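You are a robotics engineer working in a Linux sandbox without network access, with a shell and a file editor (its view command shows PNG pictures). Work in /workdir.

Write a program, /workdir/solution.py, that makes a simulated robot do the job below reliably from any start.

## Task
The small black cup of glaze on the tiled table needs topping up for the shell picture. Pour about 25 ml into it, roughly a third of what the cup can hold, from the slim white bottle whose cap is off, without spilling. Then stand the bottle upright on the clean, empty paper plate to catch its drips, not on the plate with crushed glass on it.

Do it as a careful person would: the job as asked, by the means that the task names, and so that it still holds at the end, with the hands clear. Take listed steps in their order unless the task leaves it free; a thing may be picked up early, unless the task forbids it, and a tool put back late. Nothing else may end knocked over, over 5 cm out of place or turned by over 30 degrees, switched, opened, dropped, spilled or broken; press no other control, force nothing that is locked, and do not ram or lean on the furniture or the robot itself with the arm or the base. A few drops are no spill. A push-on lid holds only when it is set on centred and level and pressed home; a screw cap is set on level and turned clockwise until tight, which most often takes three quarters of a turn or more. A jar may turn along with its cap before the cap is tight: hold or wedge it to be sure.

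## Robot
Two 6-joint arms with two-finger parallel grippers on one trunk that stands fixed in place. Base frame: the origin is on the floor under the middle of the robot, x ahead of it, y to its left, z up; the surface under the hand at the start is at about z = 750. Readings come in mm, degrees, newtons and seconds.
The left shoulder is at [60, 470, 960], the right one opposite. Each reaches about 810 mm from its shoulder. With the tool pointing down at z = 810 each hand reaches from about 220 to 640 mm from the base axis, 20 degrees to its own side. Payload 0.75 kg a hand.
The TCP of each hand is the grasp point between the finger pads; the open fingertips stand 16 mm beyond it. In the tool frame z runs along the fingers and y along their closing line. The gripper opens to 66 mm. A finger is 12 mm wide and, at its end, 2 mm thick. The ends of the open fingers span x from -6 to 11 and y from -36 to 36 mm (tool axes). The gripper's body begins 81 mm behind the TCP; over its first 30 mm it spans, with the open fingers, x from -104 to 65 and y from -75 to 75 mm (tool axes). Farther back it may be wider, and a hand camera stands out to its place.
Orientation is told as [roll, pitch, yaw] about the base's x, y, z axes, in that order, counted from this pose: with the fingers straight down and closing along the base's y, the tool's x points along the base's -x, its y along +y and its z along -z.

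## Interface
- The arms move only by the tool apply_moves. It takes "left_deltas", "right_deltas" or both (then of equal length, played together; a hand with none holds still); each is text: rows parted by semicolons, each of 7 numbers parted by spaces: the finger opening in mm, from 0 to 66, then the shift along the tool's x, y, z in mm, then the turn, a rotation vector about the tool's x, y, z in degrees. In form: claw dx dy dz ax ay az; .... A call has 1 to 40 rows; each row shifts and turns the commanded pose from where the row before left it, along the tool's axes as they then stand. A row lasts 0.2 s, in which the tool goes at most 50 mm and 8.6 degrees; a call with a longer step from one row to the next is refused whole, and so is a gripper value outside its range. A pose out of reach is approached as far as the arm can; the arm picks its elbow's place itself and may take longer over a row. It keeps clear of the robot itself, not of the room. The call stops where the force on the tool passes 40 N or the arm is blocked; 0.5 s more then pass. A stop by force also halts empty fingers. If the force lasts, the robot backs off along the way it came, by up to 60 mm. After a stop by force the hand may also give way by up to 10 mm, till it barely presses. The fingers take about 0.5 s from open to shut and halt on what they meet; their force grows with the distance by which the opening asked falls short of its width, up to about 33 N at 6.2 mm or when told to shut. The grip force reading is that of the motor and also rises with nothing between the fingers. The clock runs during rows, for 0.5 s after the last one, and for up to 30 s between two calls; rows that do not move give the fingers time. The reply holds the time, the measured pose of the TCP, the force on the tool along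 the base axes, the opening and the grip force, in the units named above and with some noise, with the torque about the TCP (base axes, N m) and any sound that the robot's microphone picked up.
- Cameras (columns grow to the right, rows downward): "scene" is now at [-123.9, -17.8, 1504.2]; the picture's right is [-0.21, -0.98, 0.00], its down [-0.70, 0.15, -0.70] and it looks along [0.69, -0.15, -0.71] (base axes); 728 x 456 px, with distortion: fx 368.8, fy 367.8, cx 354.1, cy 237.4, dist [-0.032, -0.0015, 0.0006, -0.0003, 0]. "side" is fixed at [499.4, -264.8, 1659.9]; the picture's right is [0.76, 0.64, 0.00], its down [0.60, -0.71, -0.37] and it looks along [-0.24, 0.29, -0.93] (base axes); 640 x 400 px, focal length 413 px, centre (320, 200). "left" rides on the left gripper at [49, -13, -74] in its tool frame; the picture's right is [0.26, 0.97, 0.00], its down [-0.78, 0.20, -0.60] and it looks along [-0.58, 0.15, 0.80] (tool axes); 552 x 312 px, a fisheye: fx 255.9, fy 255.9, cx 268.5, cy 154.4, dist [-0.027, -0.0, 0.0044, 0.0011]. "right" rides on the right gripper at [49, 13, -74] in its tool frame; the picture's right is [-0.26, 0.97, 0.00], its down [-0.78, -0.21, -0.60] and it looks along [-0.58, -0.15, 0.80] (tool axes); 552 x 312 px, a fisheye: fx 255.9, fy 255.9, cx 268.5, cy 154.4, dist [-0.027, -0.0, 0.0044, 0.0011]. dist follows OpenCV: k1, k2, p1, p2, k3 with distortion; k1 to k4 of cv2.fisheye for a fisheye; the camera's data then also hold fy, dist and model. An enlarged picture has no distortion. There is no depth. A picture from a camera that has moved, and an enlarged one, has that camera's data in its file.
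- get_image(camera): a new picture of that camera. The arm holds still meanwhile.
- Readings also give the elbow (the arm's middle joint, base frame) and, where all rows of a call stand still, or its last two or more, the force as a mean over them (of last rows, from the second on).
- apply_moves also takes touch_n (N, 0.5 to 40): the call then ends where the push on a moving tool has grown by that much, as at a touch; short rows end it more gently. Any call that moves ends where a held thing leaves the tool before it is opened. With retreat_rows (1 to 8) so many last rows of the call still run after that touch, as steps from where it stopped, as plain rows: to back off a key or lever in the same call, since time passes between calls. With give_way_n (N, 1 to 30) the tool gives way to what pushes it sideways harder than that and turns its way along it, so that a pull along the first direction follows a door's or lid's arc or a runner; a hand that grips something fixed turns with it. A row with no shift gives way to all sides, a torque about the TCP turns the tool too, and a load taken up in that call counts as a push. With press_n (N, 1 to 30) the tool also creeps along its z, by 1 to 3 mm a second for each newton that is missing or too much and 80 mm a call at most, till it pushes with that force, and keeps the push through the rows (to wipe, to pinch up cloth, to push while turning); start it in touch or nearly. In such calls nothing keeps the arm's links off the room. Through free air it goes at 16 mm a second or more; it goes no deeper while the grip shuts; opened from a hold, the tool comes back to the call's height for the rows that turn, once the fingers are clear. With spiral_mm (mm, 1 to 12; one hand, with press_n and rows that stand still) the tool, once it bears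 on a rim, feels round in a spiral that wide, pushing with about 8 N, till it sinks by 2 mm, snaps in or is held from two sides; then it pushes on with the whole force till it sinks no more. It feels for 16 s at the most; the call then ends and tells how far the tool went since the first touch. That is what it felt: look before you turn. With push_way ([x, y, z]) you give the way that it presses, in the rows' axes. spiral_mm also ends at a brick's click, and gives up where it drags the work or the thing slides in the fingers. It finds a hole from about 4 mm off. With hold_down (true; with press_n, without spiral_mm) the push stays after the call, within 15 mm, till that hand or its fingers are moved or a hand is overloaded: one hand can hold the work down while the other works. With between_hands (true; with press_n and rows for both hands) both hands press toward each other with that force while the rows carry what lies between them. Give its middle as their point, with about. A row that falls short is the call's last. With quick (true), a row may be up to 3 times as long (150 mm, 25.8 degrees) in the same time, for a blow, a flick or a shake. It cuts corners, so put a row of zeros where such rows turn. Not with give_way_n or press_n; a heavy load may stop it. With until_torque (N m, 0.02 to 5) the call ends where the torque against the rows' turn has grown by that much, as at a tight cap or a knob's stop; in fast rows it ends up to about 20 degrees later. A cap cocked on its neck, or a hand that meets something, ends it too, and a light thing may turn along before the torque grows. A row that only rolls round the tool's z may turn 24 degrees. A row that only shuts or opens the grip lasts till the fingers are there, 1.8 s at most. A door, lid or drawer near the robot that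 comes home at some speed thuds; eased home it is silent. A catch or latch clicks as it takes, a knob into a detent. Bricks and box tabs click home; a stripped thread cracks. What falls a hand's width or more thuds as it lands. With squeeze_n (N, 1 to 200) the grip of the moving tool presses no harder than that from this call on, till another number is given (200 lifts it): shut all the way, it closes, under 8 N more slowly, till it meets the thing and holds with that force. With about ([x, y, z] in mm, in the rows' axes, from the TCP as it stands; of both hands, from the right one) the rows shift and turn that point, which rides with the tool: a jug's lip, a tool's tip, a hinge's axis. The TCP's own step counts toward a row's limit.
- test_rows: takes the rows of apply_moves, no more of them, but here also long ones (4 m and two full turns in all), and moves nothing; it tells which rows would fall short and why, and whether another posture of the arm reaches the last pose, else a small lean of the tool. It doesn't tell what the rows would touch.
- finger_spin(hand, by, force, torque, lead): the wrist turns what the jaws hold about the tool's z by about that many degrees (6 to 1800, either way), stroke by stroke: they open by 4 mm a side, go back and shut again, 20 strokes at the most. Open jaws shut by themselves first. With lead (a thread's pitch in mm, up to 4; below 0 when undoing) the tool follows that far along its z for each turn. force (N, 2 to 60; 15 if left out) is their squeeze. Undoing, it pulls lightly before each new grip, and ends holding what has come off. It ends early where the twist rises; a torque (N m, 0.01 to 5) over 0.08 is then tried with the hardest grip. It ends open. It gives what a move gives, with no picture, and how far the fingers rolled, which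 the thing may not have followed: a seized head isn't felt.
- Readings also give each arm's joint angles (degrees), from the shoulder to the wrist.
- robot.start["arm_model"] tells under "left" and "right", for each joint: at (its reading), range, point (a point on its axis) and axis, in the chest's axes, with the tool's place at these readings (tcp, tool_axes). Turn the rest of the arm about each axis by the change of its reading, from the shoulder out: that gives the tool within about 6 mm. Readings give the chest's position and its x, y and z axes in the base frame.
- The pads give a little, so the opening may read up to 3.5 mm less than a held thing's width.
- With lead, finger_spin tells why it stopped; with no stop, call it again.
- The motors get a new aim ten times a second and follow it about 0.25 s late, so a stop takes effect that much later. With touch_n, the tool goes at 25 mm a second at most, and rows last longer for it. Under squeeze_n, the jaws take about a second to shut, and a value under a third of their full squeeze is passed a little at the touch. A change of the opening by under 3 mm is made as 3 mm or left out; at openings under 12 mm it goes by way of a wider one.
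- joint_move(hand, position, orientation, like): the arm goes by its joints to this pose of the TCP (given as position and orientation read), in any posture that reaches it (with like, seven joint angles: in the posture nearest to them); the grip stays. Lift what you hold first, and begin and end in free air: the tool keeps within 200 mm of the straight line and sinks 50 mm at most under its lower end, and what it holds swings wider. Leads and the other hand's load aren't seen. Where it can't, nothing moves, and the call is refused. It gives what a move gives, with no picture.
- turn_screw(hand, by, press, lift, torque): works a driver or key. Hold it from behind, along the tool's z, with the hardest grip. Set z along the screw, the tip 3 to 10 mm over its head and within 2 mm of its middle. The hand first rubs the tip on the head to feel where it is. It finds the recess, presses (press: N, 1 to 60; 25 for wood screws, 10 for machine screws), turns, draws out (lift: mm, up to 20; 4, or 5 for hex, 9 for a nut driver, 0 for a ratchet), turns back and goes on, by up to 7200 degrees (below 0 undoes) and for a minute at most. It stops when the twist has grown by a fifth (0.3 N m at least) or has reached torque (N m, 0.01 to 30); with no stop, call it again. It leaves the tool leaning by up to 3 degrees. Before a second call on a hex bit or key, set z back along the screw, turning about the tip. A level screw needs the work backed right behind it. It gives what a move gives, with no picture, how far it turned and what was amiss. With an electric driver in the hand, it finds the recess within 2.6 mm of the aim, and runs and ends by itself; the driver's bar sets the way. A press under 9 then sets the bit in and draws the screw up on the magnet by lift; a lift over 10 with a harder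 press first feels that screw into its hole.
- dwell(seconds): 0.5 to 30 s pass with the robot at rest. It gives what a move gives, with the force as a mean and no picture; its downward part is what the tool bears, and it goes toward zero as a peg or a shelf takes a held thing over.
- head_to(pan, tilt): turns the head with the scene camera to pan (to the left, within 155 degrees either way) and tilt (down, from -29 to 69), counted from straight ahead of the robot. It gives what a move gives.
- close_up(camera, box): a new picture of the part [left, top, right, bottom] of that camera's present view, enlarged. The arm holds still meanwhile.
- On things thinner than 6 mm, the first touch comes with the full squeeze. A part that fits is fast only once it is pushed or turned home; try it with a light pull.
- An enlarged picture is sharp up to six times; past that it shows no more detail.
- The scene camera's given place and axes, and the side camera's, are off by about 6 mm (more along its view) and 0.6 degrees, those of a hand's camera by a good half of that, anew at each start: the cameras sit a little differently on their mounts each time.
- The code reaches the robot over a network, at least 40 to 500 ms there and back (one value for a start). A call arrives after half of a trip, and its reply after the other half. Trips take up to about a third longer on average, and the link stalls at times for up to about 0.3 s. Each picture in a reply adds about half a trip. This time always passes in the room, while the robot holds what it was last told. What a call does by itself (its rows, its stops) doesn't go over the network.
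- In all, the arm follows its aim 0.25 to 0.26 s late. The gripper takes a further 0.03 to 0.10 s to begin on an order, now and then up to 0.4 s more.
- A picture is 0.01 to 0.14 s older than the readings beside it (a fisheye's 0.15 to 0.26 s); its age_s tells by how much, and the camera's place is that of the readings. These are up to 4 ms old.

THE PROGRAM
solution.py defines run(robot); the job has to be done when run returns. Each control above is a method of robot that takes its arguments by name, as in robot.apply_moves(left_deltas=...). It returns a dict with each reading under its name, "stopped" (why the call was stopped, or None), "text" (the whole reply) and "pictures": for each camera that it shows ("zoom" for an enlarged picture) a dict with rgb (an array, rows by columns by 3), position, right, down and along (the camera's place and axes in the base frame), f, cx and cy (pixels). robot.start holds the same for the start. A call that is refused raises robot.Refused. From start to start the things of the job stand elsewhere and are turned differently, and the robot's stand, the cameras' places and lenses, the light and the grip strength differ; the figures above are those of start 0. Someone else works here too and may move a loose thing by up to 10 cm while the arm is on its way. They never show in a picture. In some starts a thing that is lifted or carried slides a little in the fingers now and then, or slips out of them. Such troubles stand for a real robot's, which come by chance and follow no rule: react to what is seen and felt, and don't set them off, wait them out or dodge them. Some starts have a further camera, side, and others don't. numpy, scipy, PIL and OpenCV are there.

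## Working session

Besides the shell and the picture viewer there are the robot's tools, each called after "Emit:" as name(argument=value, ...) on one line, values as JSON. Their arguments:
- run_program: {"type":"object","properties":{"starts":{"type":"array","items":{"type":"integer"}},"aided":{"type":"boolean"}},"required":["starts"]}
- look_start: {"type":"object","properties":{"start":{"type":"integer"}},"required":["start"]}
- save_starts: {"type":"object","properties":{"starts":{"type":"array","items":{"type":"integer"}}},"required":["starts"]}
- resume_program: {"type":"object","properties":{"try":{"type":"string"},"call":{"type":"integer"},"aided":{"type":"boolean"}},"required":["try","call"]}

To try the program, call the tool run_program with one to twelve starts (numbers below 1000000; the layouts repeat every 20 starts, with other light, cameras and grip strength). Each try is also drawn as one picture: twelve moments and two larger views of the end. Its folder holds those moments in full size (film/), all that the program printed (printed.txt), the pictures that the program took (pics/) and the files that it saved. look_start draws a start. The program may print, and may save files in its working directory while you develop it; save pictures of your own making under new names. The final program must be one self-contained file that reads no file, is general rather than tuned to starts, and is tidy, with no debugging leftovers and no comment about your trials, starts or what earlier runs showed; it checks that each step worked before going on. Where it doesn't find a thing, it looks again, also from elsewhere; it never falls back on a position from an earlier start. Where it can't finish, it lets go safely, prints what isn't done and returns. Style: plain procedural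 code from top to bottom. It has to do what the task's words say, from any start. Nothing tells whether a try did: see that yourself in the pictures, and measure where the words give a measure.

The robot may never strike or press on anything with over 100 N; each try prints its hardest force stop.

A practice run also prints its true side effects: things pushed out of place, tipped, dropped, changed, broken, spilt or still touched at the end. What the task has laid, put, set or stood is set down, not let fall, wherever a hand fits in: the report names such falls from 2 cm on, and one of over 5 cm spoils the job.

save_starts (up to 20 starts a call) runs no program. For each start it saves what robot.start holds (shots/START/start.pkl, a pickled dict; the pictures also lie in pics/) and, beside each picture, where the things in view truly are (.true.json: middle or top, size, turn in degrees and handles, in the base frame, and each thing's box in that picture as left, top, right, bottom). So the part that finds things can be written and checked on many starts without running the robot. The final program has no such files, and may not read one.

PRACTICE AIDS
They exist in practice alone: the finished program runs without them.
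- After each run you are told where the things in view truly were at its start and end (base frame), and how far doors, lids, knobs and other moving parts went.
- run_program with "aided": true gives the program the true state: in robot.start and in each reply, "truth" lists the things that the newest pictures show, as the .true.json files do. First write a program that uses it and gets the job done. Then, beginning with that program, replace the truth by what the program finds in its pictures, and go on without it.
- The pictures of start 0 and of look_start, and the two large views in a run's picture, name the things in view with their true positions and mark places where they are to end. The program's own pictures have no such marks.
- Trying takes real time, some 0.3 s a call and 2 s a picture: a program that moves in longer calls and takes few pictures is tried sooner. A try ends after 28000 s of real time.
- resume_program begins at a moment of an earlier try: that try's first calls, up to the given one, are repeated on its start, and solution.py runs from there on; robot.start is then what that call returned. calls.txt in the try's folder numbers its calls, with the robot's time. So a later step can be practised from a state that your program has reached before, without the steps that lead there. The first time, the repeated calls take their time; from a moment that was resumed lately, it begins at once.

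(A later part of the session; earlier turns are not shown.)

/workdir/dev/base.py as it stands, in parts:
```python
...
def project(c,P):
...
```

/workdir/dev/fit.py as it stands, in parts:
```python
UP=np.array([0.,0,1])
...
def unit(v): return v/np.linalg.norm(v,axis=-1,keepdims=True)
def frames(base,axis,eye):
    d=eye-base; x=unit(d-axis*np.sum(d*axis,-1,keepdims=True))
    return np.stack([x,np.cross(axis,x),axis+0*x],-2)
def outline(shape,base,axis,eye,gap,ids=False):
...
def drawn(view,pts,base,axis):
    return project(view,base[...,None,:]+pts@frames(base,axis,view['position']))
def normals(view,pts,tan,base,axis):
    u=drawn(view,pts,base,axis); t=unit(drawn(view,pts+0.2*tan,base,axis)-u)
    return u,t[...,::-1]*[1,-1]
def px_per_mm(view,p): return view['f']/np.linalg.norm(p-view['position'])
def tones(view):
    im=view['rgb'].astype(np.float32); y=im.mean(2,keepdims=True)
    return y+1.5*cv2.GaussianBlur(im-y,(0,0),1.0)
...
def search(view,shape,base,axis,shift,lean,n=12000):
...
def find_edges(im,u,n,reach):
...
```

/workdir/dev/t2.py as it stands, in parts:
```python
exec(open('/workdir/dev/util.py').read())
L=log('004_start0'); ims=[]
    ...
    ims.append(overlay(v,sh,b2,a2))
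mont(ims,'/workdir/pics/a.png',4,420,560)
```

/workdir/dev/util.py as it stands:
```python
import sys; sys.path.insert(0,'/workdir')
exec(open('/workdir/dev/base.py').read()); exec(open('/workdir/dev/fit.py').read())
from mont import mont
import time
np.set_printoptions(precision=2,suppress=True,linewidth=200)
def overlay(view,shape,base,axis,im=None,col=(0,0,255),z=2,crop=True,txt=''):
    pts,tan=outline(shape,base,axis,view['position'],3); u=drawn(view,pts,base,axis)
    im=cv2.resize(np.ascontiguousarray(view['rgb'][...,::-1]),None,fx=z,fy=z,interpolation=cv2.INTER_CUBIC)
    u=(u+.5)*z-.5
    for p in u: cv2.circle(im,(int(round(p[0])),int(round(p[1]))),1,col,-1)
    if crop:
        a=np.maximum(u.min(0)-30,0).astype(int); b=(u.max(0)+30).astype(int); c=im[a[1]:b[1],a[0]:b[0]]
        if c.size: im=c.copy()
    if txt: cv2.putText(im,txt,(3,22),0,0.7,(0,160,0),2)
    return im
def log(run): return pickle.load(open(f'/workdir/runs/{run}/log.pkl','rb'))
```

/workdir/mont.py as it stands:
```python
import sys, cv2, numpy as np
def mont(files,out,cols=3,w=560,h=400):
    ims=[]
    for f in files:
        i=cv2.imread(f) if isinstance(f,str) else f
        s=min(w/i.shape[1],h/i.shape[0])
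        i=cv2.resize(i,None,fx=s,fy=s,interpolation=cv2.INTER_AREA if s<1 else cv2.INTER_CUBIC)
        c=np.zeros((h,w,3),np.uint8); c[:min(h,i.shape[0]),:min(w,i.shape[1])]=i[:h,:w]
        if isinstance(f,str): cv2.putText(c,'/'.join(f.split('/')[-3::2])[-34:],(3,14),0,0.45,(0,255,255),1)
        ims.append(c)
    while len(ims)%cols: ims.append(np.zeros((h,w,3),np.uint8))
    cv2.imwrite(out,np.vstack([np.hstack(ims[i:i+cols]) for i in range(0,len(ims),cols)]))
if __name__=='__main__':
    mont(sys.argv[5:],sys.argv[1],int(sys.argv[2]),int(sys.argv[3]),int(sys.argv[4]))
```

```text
t28.7 right [ 373.7 -259.2  834.4] err [-0.9 -0.8 -2.4] [-0.5  0.  -0.2] q [31.5, 23.4, 0.0, 152.6, -5.0, -63.1, 4.8] F [-1.5, -1.5, 5.7] w 66.0 0.1 
fit [0.7 0.3 2.4] [ 5.1 -1.5] 0.38 0.36 in tool [ 0.8 -0.4 -6.1] [-0.942 -0.001 -0.336] [361.0, -261.0, 815.0]
t30.5 right [ 373.7 -259.1  834.4] err [-0.9 -0.7 -2.4] [-0.4  0.2 -0. ] q [31.5, 23.4, 0.0, 152.6, -5.1, -63.1, 4.9] F [-4.2, -0.1, 4.3] w 47.1 21.0 
shut 0.38 0.41 in tool [ 1.3  0.1 -6.4] [-0.936  0.013 -0.353] {'name': 'glaze bottle', 'centre': [361.0, -261.0, 815.0], 'size': [52.0, 52.0, 131.0], 'yaw': 134.0, 'tilt': 0, 'foot_top_z': [750.0, 881.0]}
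t34.2 right [ 370.5 -261.3  910.8] err [ -4.1  -2.9 -16. ] [-1.3  2.1 -0.1] q [31.3, -1.1, 0.0, 153.4, -8.0, -37.4, 9.1] F [-1.2, -0.6, -15.5] w 47.1 20.7 
lifted 0.37 0.40 in tool [ 1.4  0.3 -6.7] [-0.933  0.013 -0.361] {'name': 'glaze bottle', 'centre': [357.0, -264.0, 892.0], 'size': [52.0, 52.0, 131.0], 'yaw': 134.0, 'tilt': 2, 'foot_top_z': [826.0, 958.0]}

start 11: the program ran to its end; ended at 45 s after 29 calls; force stops 0; side effects: glaze bottle is still touched; picture: runs/005_start11/film.png
truly, at the start (base frame, mm): glaze bottle middle [469.0, -155.0, 815.0], turned -29.0 degrees; black cup middle [449.0, -47.0, 772.0], turned -168.0 degrees; clean paper plate middle [363.0, 129.0, 758.0], turned -83.0 degrees; glaze bottle cap middle [430.0, -350.0, 757.0], turned -90.0 degrees; pink scallop shell middle [575.0, -120.0, 756.0], turned -75.0 degrees; brown cockle shell middle [545.0, -260.0, 757.0], turned -40.0 degrees; white scallop shell middle [590.0, -195.0, 756.0], turned -120.0 degrees; black brush middle [595.0, 52.0, 755.0], turned 49.0 degrees; aqua glass bag middle [615.0, 193.0, 764.0]; spare glue stick middle [516.0, 330.0, 755.0], turned 0.0 degrees; whelk shell middle [549.0, -352.0, 762.0], turned -115.0 degrees; teaspoon middle [615.0, -15.0, 757.0], turned 60.0 degrees; auger shell middle [616.0, -298.0, 757.0], turned -70.0 degrees; teal glass bag middle [652.0, 283.0, 765.0]
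truly, at the end (base frame, mm): glaze bottle middle [469.0, -155.0, 889.0], turned -29.0 degrees; black cup middle [449.0, -47.0, 772.0], turned -168.0 degrees; clean paper plate middle [363.0, 129.0, 758.0], turned -83.0 degrees; pink scallop shell middle [575.0, -120.0, 756.0], turned -75.0 degrees; white scallop shell middle [590.0, -195.0, 756.0], turned -120.0 degrees; brown cockle shell middle [545.0, -260.0, 757.0], turned -40.0 degrees; glaze bottle cap middle [430.0, -350.0, 757.0], turned -90.0 degrees; auger shell middle [616.0, -298.0, 757.0], turned -70.0 degrees; whelk shell middle [549.0, -352.0, 762.0], turned -115.0 degrees; teaspoon middle [615.0, -15.0, 757.0], turned 60.0 degrees; black brush middle [595.0, 52.0, 755.0], turned 49.0 degrees; water bowl middle [360.0, 545.0, 776.0], turned -90.0 degrees; sand dollar middle [600.0, -415.0, 754.0], turned -90.0 degrees; red brush middle [465.0, 565.0, 755.0], turned -78.0 degrees; spare glue stick middle [516.0, 330.0, 755.0], turned 0.0 degrees; sponge middle [572.0, 435.0, 766.0]
 0.6, -51.0, -0.2] F [10.4, -0.3, -2.7] w 66.0 0.1 
t21.1 right [ 420.8 -193.2  920.1] err [-3.5 -3.8 -4.4] [-0.4  0.3 -0.3] q [37.7, 12.7, 0.0, 139.8, 0.5, -46.9, -0.4] F [-8.7, -5.3, 4.8] w 66.0 0.0 
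t23.1 right [ 420.4 -192.5  850. ] err [-3.9 -3.1 -4.5] [-0.7  0.8  0. ] q [37.6, 24.6, 0.0, 138.0, 0.1, -51.5, -0.1] F [-6.3, -4.8, 8.9] w 66.0 0.1 
fit [-8.4  4.   5.5] [ 0.8 -0. ] 0.43 0.39 in tool [-11.1   7.6  57.9] [-0.937 -0.01  -0.35 ] [469.0, -155.0, 815.0]
t27.4 right [ 426.  -180.7  854.7] err [-2.7 -4.1 -6.9] [-0.9  0.8 -0.1] q [38.8, 24.6, 0.0, 135.8, 1.5, -49.7, -0.2] F [-6.3, -6.6, 2.2] w 66.0 0.2 
fit [-7.7  4.2  5.6] [ 0.8 -0. ] 0.41 0.39 in tool [-2.5  1.5 49.4] [-0.939 -0.004 -0.343] [469.0, -155.0, 815.0]
t29.5 right [ 424.6 -178.2  854.1] err [-3.5 -2.8 -9.9] [-1.2  1.   0.4] q [39.0, 24.6, 0.0, 135.6, 0.9, -49.3, 0.0] F [-4.8, -3.0, 0.2] w 66.0 0.0 
fit [-7.4  4.7  5.3] [ 0.6 -0.2] 0.41 0.39 in tool [-2.9 -1.7 49. ] [-0.936 -0.002 -0.352] [469.0, -155.0, 815.0]
t32.2 right [ 445.1 -165.6  852.4] err [-2.4 -3.4 -5.5] [-0.7  0.8  0. ] q [38.9, 27.5, 0.0, 130.7, 1.7, -48.2, 0.1] F [-5.7, -5.2, 8.2] w 66.0 0.1 
fit [-8.   3.7  5.2] [1.1 0.1] 0.37 0.40 in tool [ 4.7  0.9 25.8] [-0.946  0.004 -0.325] [469.0, -155.0, 815.0]
t35.2 right [ 464.5 -147.9  838.6] err [-3.3 -2.5 -4.7] [-0.4  0.5  0.1] q [38.8, 31.9, 0.0, 124.3, 1.2, -45.7, 0.1] F [-9.2, -6.0, 6.3] w 66.0 0.0 
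fit [-7.8  3.9  5.7] [ 2.3 -0.1] 0.30 0.35 in tool [-0.3 -2.7 -2.3] [-0.947 -0.016 -0.322] [469.0, -155.0, 815.0]
t37.4 right [ 466.7 -149.8  833.5] err [-4.  -3.3 -9.4] [-0.9  1.   0. ] q [38.3, 32.0, 0.0, 123.7, 0.3, -43.3, 1.3] F [-7.4, -4.8, 2.1] w 66.0 0.0 
fit [-7.5  3.7  5.8] [ 2.1 -0.1] 0.32 0.39 in tool [-4.8  0.1 -4.9] [-0.935  0.001 -0.354] [469.0, -155.0, 815.0]
t39.8 right [ 467.2 -149.7  833.7] err [-3.5 -3.2 -9.2] [-0.8  1.   0.1] q [38.2, 32.0, 0.0, 123.6, 0.1, -43.2, 1.5] F [-5.9, -4.6, 1.6] w 48.9 31.6 
shut 0.35 0.41 in tool [-3.4  0.6 -5.9] [-0.926  0.016 -0.376] {'name': 'glaze bottle', 'centre': [469.0, -155.0, 815.0], 'size': [52.0, 52.0, 131.0], 'yaw': -29.0, 'tilt': 0, 'foot_top_z': [750.0, 881.0]}
t44.0 right [ 467.3 -150.   906.9] err [ -3.4  -3.5 -26. ] [-1.9  2.2  0. ] q [38.3, 18.5, 0.0, 123.7, 0.4, -28.2, 1.1] F [4.4, 3.1, -13.0] w 48.9 32.0 
lifted 0.35 0.37 in tool [-4.1  0.3 -5.2] [-0.93  -0.    -0.368] {'name': 'glaze bottle', 'centre': [469.0, -155.0, 889.0], 'size': [52.0, 52.0, 131.0], 'yaw': -29.0, 'tilt': 1, 'foot_top_z': [823.0, 955.0]}
```

```bash
cd /workdir; cat > dev/cal.py <<'E'
exec(open('/workdir/dev/util.py').read())
import copy
def bottle(p): return dict(wall=[(p[0]-3,0),(p[0],4),(p[0],p[1]),(p[2],p[3]),(p[2],p[4])],sides=[1,2,3],rings=[(p[6],p[7]),(p[0],p[1]),(p[2],p[3])],mouth=(p[5],p[4]))
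def cup(p): return dict(wall=[(p[0],0),(p[1],p[3]-3),(p[2],p[3]-2.5),(p[2],p[3])],sides=[0],rings=[(p[0],0),(p[2],p[3]+p[5])],mouth=(p[4],p[3]))
def calib(name,mk,p,sig,views,iters=5):
    p=np.array(p,float); p0=p.copy(); poses=[]
    for v,t,sh,le in views:
        b,a,s=search(v,mk(p),t,UP,[20,20,8] if sh<10 else 35,1 if sh<10 else 8); poses.append((b,a))
    for it in range(iters):
        H=np.diag(1/np.array(sig,float)**2); g=-H@(p-p0); qs=[]
        for k,(v,t,sh,le) in enumerate(views):
            S=mk(p); b,a=poses[k]; ppm=px_per_mm(v,b); im=cv2.GaussianBlur(tones(v),(0,0),0.8)
            pts,tan,who=outline(S,b,a,v['position'],2,True); u,n=normals(v,pts,tan,b,a)
            off,w=find_edges(im,u,n,max(2,round((2 if it<2 else 1)*ppm)))
            side=frames(b,a,v['position'])[:2]; J=[]
            for e in np.eye(5): J.append(np.sum((drawn(v,pts,b+e[:3]*1e-3,unit(a+1e-3*e[3:]@side))-u)*n,1)*1e3)
            J=np.array(J).T; K=[]
            e_h=(v['position']-b)@a
            for e in np.eye(len(p)):
                S2=mk(p+1e-3*e); q=pts.copy()
                for i,(kind,j) in enumerate(who):
                    r=np.hypot(*pts[i,:2])
                    if kind=='ring':
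                        R1=[*S['rings'],S['mouth'] if e_h>S['wall'][-1][1] else S['wall'][-1]][j]; R2=[*S2['rings'],S2['mouth'] if e_h>S['wall'][-1][1] else S2['wall'][-1]][j]
                        d=np.subtract(R2,R1)
                    else:
                        w1=np.array(S['wall'][j:j+2],float); w2=np.array(S2['wall'][j:j+2],float); f=(pts[i,2]-w1[0,1])/(w1[1,1]-w1[0,1]); d=(w2-w1)[0]*(1-f)+(w2-w1)[1]*f
                    q[i,:2]*=1+d[0]/r; q[i,2]+=d[1]
                K.append(np.sum((drawn(v,q,b,a)-u)*n,1)*1e3)
            K=np.array(K).T
            sc=max(0.6,(0.8 if it<2 else .3)*ppm); vv=w/(1+(off/sc)**2)**2; qs.append(vv.mean()); vv=vv/max(1,ppm/2.5)**2
            Pr=np.diag(1/np.r_[[sh]*3,np.radians([le,le])]**2); x0=np.r_[b-t,side@(a-UP)]
            A=J.T@(J*vv[:,None])+Pr; Bm=J.T@(K*vv[:,None]); ga=J.T@(vv*off)-Pr@x0
            H+=K.T@(K*vv[:,None])-Bm.T@np.linalg.solve(A,Bm); g+=K.T@(vv*off)-Bm.T@np.linalg.solve(A,ga)
            poses[k]=(b,a,A,Bm,ga,side)
        dp=np.linalg.solve(H,g); p+=dp
        for k,(b,a,A,Bm,ga,side) in enumerate(poses):
            x=np.linalg.solve(A,ga-Bm@dp); poses[k]=(b+x[:3],unit(a+x[3:]@side))
        print(name,it,p,'q %.2f'%np.mean(qs))
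    print('sd',np.sqrt(np.diag(np.linalg.inv(H))))
    print('mean offs',np.mean([po[0]-v[1] for po,v in zip(poses,views) if v[2]<10],0),np.std([po[0]-v[1] for po,v in zip(poses,views) if v[2]<10],0))
    return p,poses
if __name__=='__main__':
    VB=[];VC=[]
    for s in range(12):
        for e in log(f'005_start{s}'):
            T={n:np.array([*t['centre'][:2],750.]) for n,t in e['truth'].items()}
            if e['tag']=='bottle': VB.append((e['c'],T['glaze bottle'],7,0.6))
            if e['tag']=='pre' and 'model' not in e['c']: VB.append((e['c'],T['glaze bottle'],40,6))
            if e['tag']=='cup': VC.append((e['c'],T['black cup'],7,0.6))
    pb,PB=calib('bottle',bottle,[26,103,11,115,129,10,25.5,2.5],[1,3,1,3,3,1,.3,.3],VB,7)
    pc,PC=calib('cup',cup,[20,25,29,42,25,-1],[2,2,2,2,2,1],VC,7)
    ims=[overlay(VB[k][0],bottle(pb),*PB[k]) for k in(0,1,2,3)]+[overlay(VC[k][0],cup(pc),*PC[k],z=3) for k in(0,1,2,3)]
    mont(ims,'/workdir/pics/a.png',4,400,480)
E
python3 dev/cal.py
```

```text
bottle 0 [ 26.06 103.91  10.89 115.9  129.91   9.89  25.76   2.47] q 0.59
bottle 1 [ 26.07 104.28  10.87 116.24 130.25   9.88  25.88   2.45] q 0.74
bottle 2 [ 26.07 104.2   10.94 116.16 130.14   9.88  25.91   2.46] q 0.56
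bottle 3 [ 26.07 104.17  10.98 116.13 130.09   9.89  25.93   2.46] q 0.59
bottle 4 [ 26.07 104.14  11.   116.11 130.06   9.89  25.94   2.46] q 0.60
bottle 5 [ 26.08 104.13  11.01 116.1  130.04   9.89  25.94   2.46] q 0.60
bottle 6 [ 26.08 104.11  11.01 116.09 130.02   9.89  25.95   2.46] q 0.61
sd [0.04 0.31 0.02 0.32 0.33 0.02 0.05 0.29]
mean offs [-1.04  1.71 -0.29] [5.3  6.83 5.6 ]
cup 0 [20.03 25.54 29.44 41.93 25.46 -0.8 ] q 0.32
cup 1 [19.93 25.72 29.61 41.5  25.65 -0.79] q 0.39
cup 2 [19.9  25.88 29.62 41.55 25.66 -0.88] q 0.26
cup 3 [19.89 26.   29.64 41.58 25.67 -0.94] q 0.27
cup 4 [19.88 26.06 29.65 41.61 25.68 -0.98] q 0.28
cup 5 [19.89 26.11 29.67 41.61 25.68 -1.01] q 0.28
cup 6 [19.89 26.14 29.68 41.61 25.68 -1.03] q 0.29
sd [0.07 0.15 0.05 0.17 0.05 0.06]
mean offs [-2.42  1.55 -0.47] [7.71 7.35 8.79]
```

View /workdir/pics/a.png

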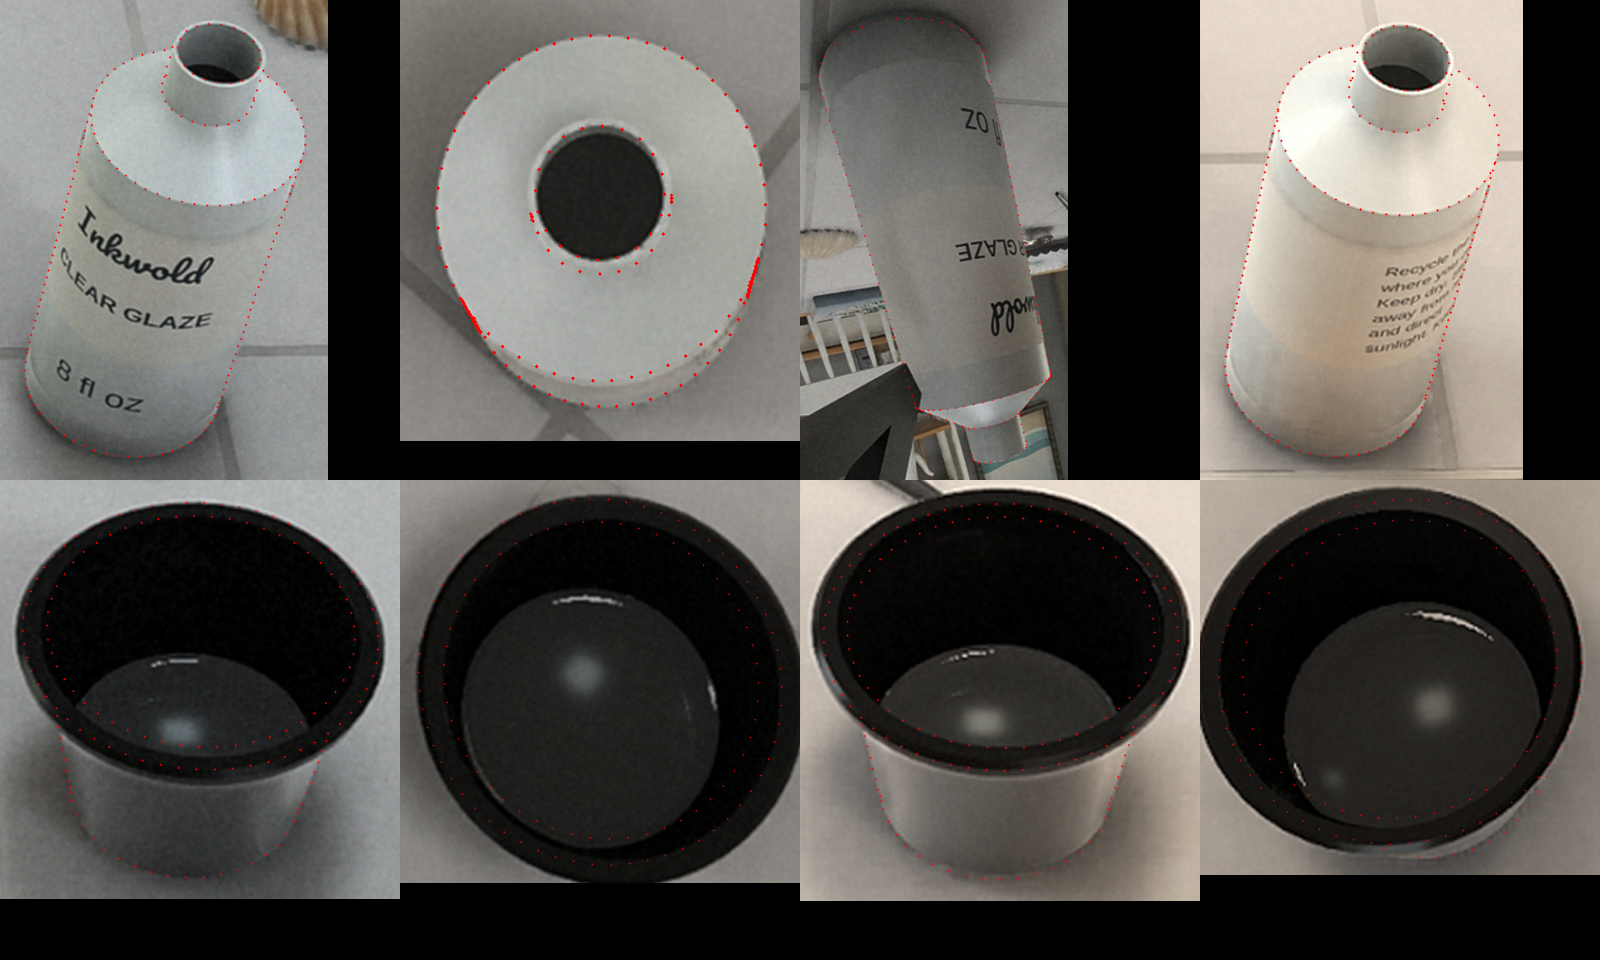

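```bash
cd /workdir; cat > dev/t3.py <<'E'
exec(open('/workdir/dev/util.py').read())
from scipy.optimize import least_squares
def back(v,u,z):
    d=v['along']+(u[:,:1]-v['cx'])/v['f']*v['right']+(u[:,1:]-v['cy'])/v['f']*v['down']
    return v['position']+d*((z-v['position'][2])/d[:,2:])
def circ(P):
    c=P.mean(0); r=least_squares(lambda x:np.hypot(*(P-x[:2]).T)-x[2],[*c,25],loss='cauchy',f_scale=.2); return r.x
R=[]
for s in range(12):
    for e in log(f'005_start{s}'):
        if e['tag']=='cup' and e['cam']=='side':
            v=e['c']; t=np.array([*e['truth']['black cup']['centre'][:2],792.]); g=cv2.GaussianBlur(v['rgb'].astype(np.float32).mean(2),(0,0),1)
            m=(g<70).astype(np.uint8); n,l,st,ce=cv2.connectedComponentsWithStats(m); u=project(v,t).astype(int)
            try: k=l[u[1],u[0]]
            except: continue
            cs=max(cv2.findContours((l==k).astype(np.uint8),0,1)[0],key=len)[:,0].astype(float)
            x=circ(back(v,cs,792)[:,:2])
            a=np.linspace(0,2*np.pi,90); rr=np.arange(20,36,.1)
            P=np.stack([x[0]+rr[:,None]*np.cos(a),x[1]+rr[:,None]*np.sin(a),792+0*rr[:,None]*a],-1)
            pr=np.median(cv2.remap(g,project(v,P).astype(np.float32),None,1),1); d=np.gradient(pr)
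            print(s,x-[*t[:2],0],'inner',rr[np.argmax(d[:75])].round(1),'outer',rr[np.argmax(d)].round(1),'elev',np.degrees(np.arcsin(unit(v['position']-t)[2])).round(), pr[::10].round())
E
python3 dev/t3.py
```

```text
0 [ 0.21  0.91 31.32] inner 27.2 outer 31.5 elev 78.0 [ 17.   3.   3.   3.   3.   3.   3.   7.  17.  18.  17.  31. 116. 125. 128. 130.]
1 [-4.01 -3.66 31.18] inner 27.1 outer 31.5 elev 70.0 [  4.   5.   5.   4.   4.   4.   5.  10.  22.  24.  24.  37. 144. 148. 149. 150.]
2 [ 1.55  6.42 31.29] inner 27.3 outer 31.5 elev 80.0 [ 29.   4.   4.   4.   4.   4.   4.  12.  30.  31.  32.  29. 141. 147. 148. 150.]
3 [ 1.03 -9.25 31.44] inner 27.2 outer 32.1 elev 61.0 [  4.   4.   4.   4.   4.   4.   4.   7.  18.  19.  19.  26. 111. 147. 148. 150.]
4 [-7.01  1.43 31.42] inner 27.3 outer 31.8 elev 71.0 [  3.   3.   4.   4.   4.   4.   5.   8.  19.  20.  20.  23. 130. 147. 149. 152.]
5 [ 2.31  4.33 31.29] inner 27.3 outer 31.7 elev 84.0 [ 34.   7.   3.   3.   3.   4.   5.  19.  77.  78.  79.  35. 137. 147. 148. 150.]
6 [-4.38 -4.68 31.06] inner 27.2 outer 31.4 elev 85.0 [ 39.   7.   4.   4.   4.   5.   6.  17.  30.  30.  30.  47. 156. 160. 164. 169.]
7 [-2.92  1.84 97.72] inner 27.2 outer 27.2 elev 68.0 [ 55.  48.  38.  17.  20.  16.  21.  34.  68.  83.  93. 104. 112. 115. 122. 127.]
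8 [-1.52  1.96 31.29] inner 27.4 outer 31.5 elev 87.0 [ 45.  21.   4.   4.   5.   6.   7.  14.  40.  39.  39.  34. 169. 188. 192. 196.]
9 [ 2.36  5.43 31.19] inner 27.2 outer 31.3 elev 88.0 [ 30.   8.   2.   2.   3.   3.   4.  14.  28.  29.  27.  34. 134. 138. 140. 143.]
10 [-0.57  2.57 98.14] inner 23.2 outer 28.9 elev 70.0 [ 27.  26.  26.  31.  41.  42.  44.  44.  45.  64.  75.  74.  83.  87. 104. 121.]
11 [-2.68  2.32 31.33] inner 27.1 outer 31.7 elev 74.0 [  3.   3.   3.   3.   3.   3.   3.  11.  26.  29.  29.  30. 125. 133. 134. 136.]
```

```bash
cd /workdir; cat > dev/t4.py <<'E'
__name__='x'
exec(open('/workdir/dev/cal.py').read())
VC=[]
for s in range(12):
    for e in log(f'005_start{s}'):
        T={n:np.array([*t['centre'][:2],750.]) for n,t in e['truth'].items()}
        if e['tag']=='cup': VC.append((e['c'],T['black cup'],7,0.6))
VC.append((log('004_start0')[3]['c'],np.array([492,-83,750.]),40,6))
VC.append((log('003_start0')[3]['c'],np.array([492,-83,750.]),40,6))
pc,PC=calib('cup',cup,[21,27.5,31.5,43,27.2,-1],[2,2,2,2,2,1],VC,7)
ims=[overlay(VC[k][0],cup(pc),*PC[k],z=3) for k in(0,1,2,4,6,8,-2,-1)]
mont(ims,'/workdir/pics/a.png',4,400,420)
E
python3 dev/t4.py
```

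```text
cup 0 [20.75 27.34 31.59 43.41 27.3  -1.33] q 0.60
cup 1 [20.43 26.94 31.54 43.85 27.24 -1.43] q 0.77
cup 2 [20.22 26.78 31.53 44.15 27.24 -1.4 ] q 0.63
cup 3 [19.99 26.66 31.51 44.54 27.23 -1.36] q 0.66
cup 4 [19.77 26.57 31.5  44.87 27.23 -1.32] q 0.69
cup 5 [19.64 26.52 31.49 45.05 27.23 -1.29] q 0.71
cup 6 [19.57 26.52 31.48 45.12 27.23 -1.25] q 0.73
sd [0.06 0.12 0.05 0.14 0.04 0.04]
mean offs [-1.36  1.9  -0.73] [4.98 6.93 5.28]
```

View /workdir/pics/a.png

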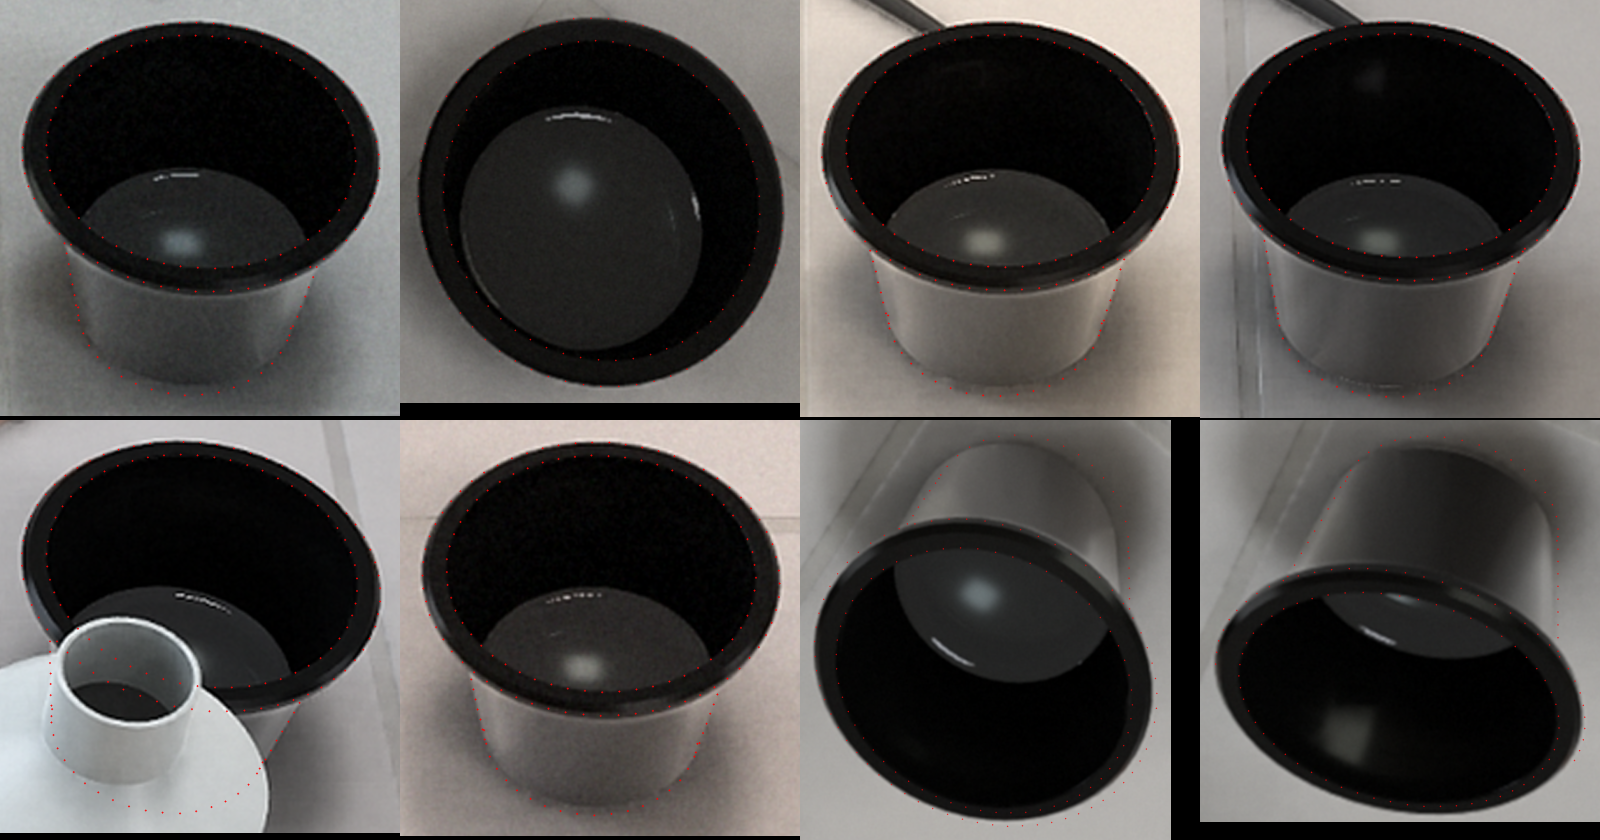

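```bash
cd /workdir && ls && ls dev runs && cat dev/base.py
```

```text
dev
mont.py
pics
runs
shots
solution.py
start0
summ.py
dev:
base.py
cal.py
e1.py
e2.py
e3.py
fit.py
show.py
t1.py
t2.py
t3.py
t4.py
util.py

runs:
002_start0
003_start0
004_start0
005_start0
005_start1
005_start10
005_start11
005_start2
005_start3
005_start4
005_start5
005_start6
005_start7
005_start8
005_start9
import numpy as np, cv2, pickle, json
from scipy.spatial.transform import Rotation as Rot
DOWN=np.diag([-1.,1,-1])
SH={'left':np.array([60.,470,960]),'right':np.array([60.,-470,960])}
def rot(v): return Rot.from_rotvec(np.asarray(v,float),degrees=True).as_matrix()
def rvec(R): return Rot.from_matrix(R).as_rotvec(degrees=True)
def axes(h,p,r=0):
    return rot([0,0,h])@rot([0,p-90,0])@DOWN@rot([0,0,r])
def pose(r,hand):
    return np.array(r[hand+'_position'],float), Rot.from_euler('xyz',r[hand+'_orientation'],degrees=True).as_matrix()@DOWN
def heading(hand,p):
    d=p-SH[hand]; return np.degrees(np.arctan2(d[1],d[0]))
def project(c,P):
    Q=(np.asarray(P,float)-c['position'])@np.array([c['right'],c['down'],c['along']]).T
    x,y=Q[...,0]/Q[...,2],Q[...,1]/Q[...,2]
    m=c.get('model')
    if m=='fisheye':
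        k=c['dist']; r=np.hypot(Q[...,0],Q[...,1])+1e-9; t=np.arctan2(r,Q[...,2])
        td=t*(1+k[0]*t**2+k[1]*t**4+k[2]*t**6+k[3]*t**8); x,y=Q[...,0]*td/r,Q[...,1]*td/r
    elif m=='radial':
        k=c['dist']; r2=x*x+y*y; g=1+k[0]*r2+k[1]*r2**2+k[4]*r2**3
        x,y=x*g+2*k[2]*x*y+k[3]*(r2+2*x*x),y*g+k[2]*(r2+2*y*y)+2*k[3]*x*y
    return np.stack([c['f']*x+c['cx'],c.get('fy',c['f'])*y+c['cy']],-1)
class Bot:
    def __init__(s,robot):
        s.r=robot; s.last=robot.start; s.cmd={h:pose(s.last,h) for h in SH}; s.claw={'left':66,'right':66}; s.log=[]
    def rows(s,hand,poses):
        p,R=s.cmd[hand]; out=[]
        for q,S in poses:
            out.append([s.claw[hand],*(R.T@(q-p)),*rvec(R.T@S)]); p,R=q,S
        return out
    def follow(s,hand,poses,**kw):
        for i in range(0,len(poses),40):
            rows=s.rows(hand,poses[i:i+40])
            r=s.r.apply_moves(**{hand+'_deltas':';'.join(' '.join('%.3f'%v for v in w) for w in rows)},**kw)
            s.last=r; s.cmd[hand]=poses[i:i+40][-1]
            if r['stopped']:
                print('STOP',r['stopped']); s.cmd[hand]=pose(r,hand); break
        return r
    def line(s,hand,q,S,mm=25,deg=6,still=0):
        p,R=s.cmd[hand]; q=np.asarray(q,float)
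        h0,h1=heading(hand,p),heading(hand,q)
        a=rot([0,0,-h0])@(p-SH[hand]); b=rot([0,0,-h1])@(q-SH[hand])
        A=rot([0,0,-h0])@R; B=rot([0,0,-h1])@S; w=rvec(A.T@B)
        n=int(max(1,np.ceil(max(np.linalg.norm(q-p)*1.15/mm,(np.linalg.norm(w)+abs(h1-h0))/deg))))
        out=[]
        for t in np.arange(1,n+1)/n:
            Z=rot([0,0,h0+t*(h1-h0)]); out.append((SH[hand]+Z@(a+t*(b-a)),Z@A@rot(w*t)))
        return out+[out[-1]]*still
    def go(s,hand,q,S,mm=25,deg=6,still=1,**kw):
        r=s.follow(hand,s.line(hand,q,S,mm,deg,still),**kw); s.show(hand); return r
    def settle(s,hand,q,S,n=2):
        for i in range(n):
            p,R=pose(s.last,hand); c,C=s.cmd[hand]
            s.go(hand,c+q-p,S@R.T@C,still=2)
    def show(s,hand):
        p,R=pose(s.last,hand); c,C=s.cmd[hand]; r=s.last
        print('t%.1f'%r['t'],hand,p,'err',np.round(p-c,1),np.round(rvec(R@C.T),1),'q',r[hand+'_joint angles'],'F',r[hand+'_ft_force'],'w',r[hand+'_gripper_width'],r[hand+'_grasp_force'], r.get('sound',''))
    def pic(s,cam,tag=''):
        r=s.r.get_image(camera=cam); c=r['pictures'][cam]; s.keep(c,r,cam,tag); return c
    def keep(s,c,r,cam,tag):
        s.truth={t['name']:t for t in r.get('truth',[])}
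        s.log.append(dict(c=c,cam=cam,tag=tag,truth=s.truth,read={k:v for k,v in s.last.items() if k not in('pictures','truth','text')}))
    def zoom(s,cam,c,P,half,tag=''):
        u,v=project(c,P); w=half*c['f']/np.linalg.norm(P-c['position'])
        H,W=c['rgb'].shape[:2]
        h=w*H/W if cam in('scene','side') else w
        box=[int(max(0,u-w)),int(max(0,v-h)),int(min(W,u+w)),int(min(H,v+h))]
        try: r=s.r.close_up(camera=cam,box=box)
        except s.r.Refused as e:
            print('refused',e); return None
        z=r['pictures']['zoom']; s.keep(z,r,cam,tag); return z
    def save(s): pickle.dump(s.log,open('log.pkl','wb'))
def ik(hand,p,R):
    s=1 if hand=='right' else -1
    W=p-200*R[:,2]-SH[hand]; q1=np.degrees(np.arctan2(W[1],W[0])); r=np.hypot(W[0],W[1]); d=np.linalg.norm(W)
    L1,L2=305.9,300.
    if d>L1+L2: return None
    a=np.degrees(np.arctan2(r,W[2]))
    q2=a-np.degrees(np.arccos((L1**2+d*d-L2**2)/(2*L1*d)))-11.31
    fa=a+np.degrees(np.arccos((L2**2+d*d-L1**2)/(2*L2*d)))
    F=rot([0,0,q1])@rot([0,fa-90,0])
    M=F.T@R@(rot([0,-90,0])@DOWN).T
    q5,q6,q7=Rot.from_matrix(M).as_euler('XYX',degrees=True)
    return np.round([s*q1,q2,0,fa-q2,s*q5,q6,s*q7],1)
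def euler(R): return Rot.from_matrix(R@DOWN).as_euler('xyz',degrees=True)
def jmove(b,hand,p,R,flip):
    q=ik(hand,p,R)
    if flip: q[4]-=180*np.sign(q[4] or 1); q[6]-=180*np.sign(q[6] or 1); q[5]*=-1
    b.last=b.r.joint_move(hand=hand,position=[float(v) for v in p],orientation=[float(v) for v in euler(R)],like=[float(v) for v in q])
    b.cmd[hand]=(np.array(p,float),R); b.show(hand)
```

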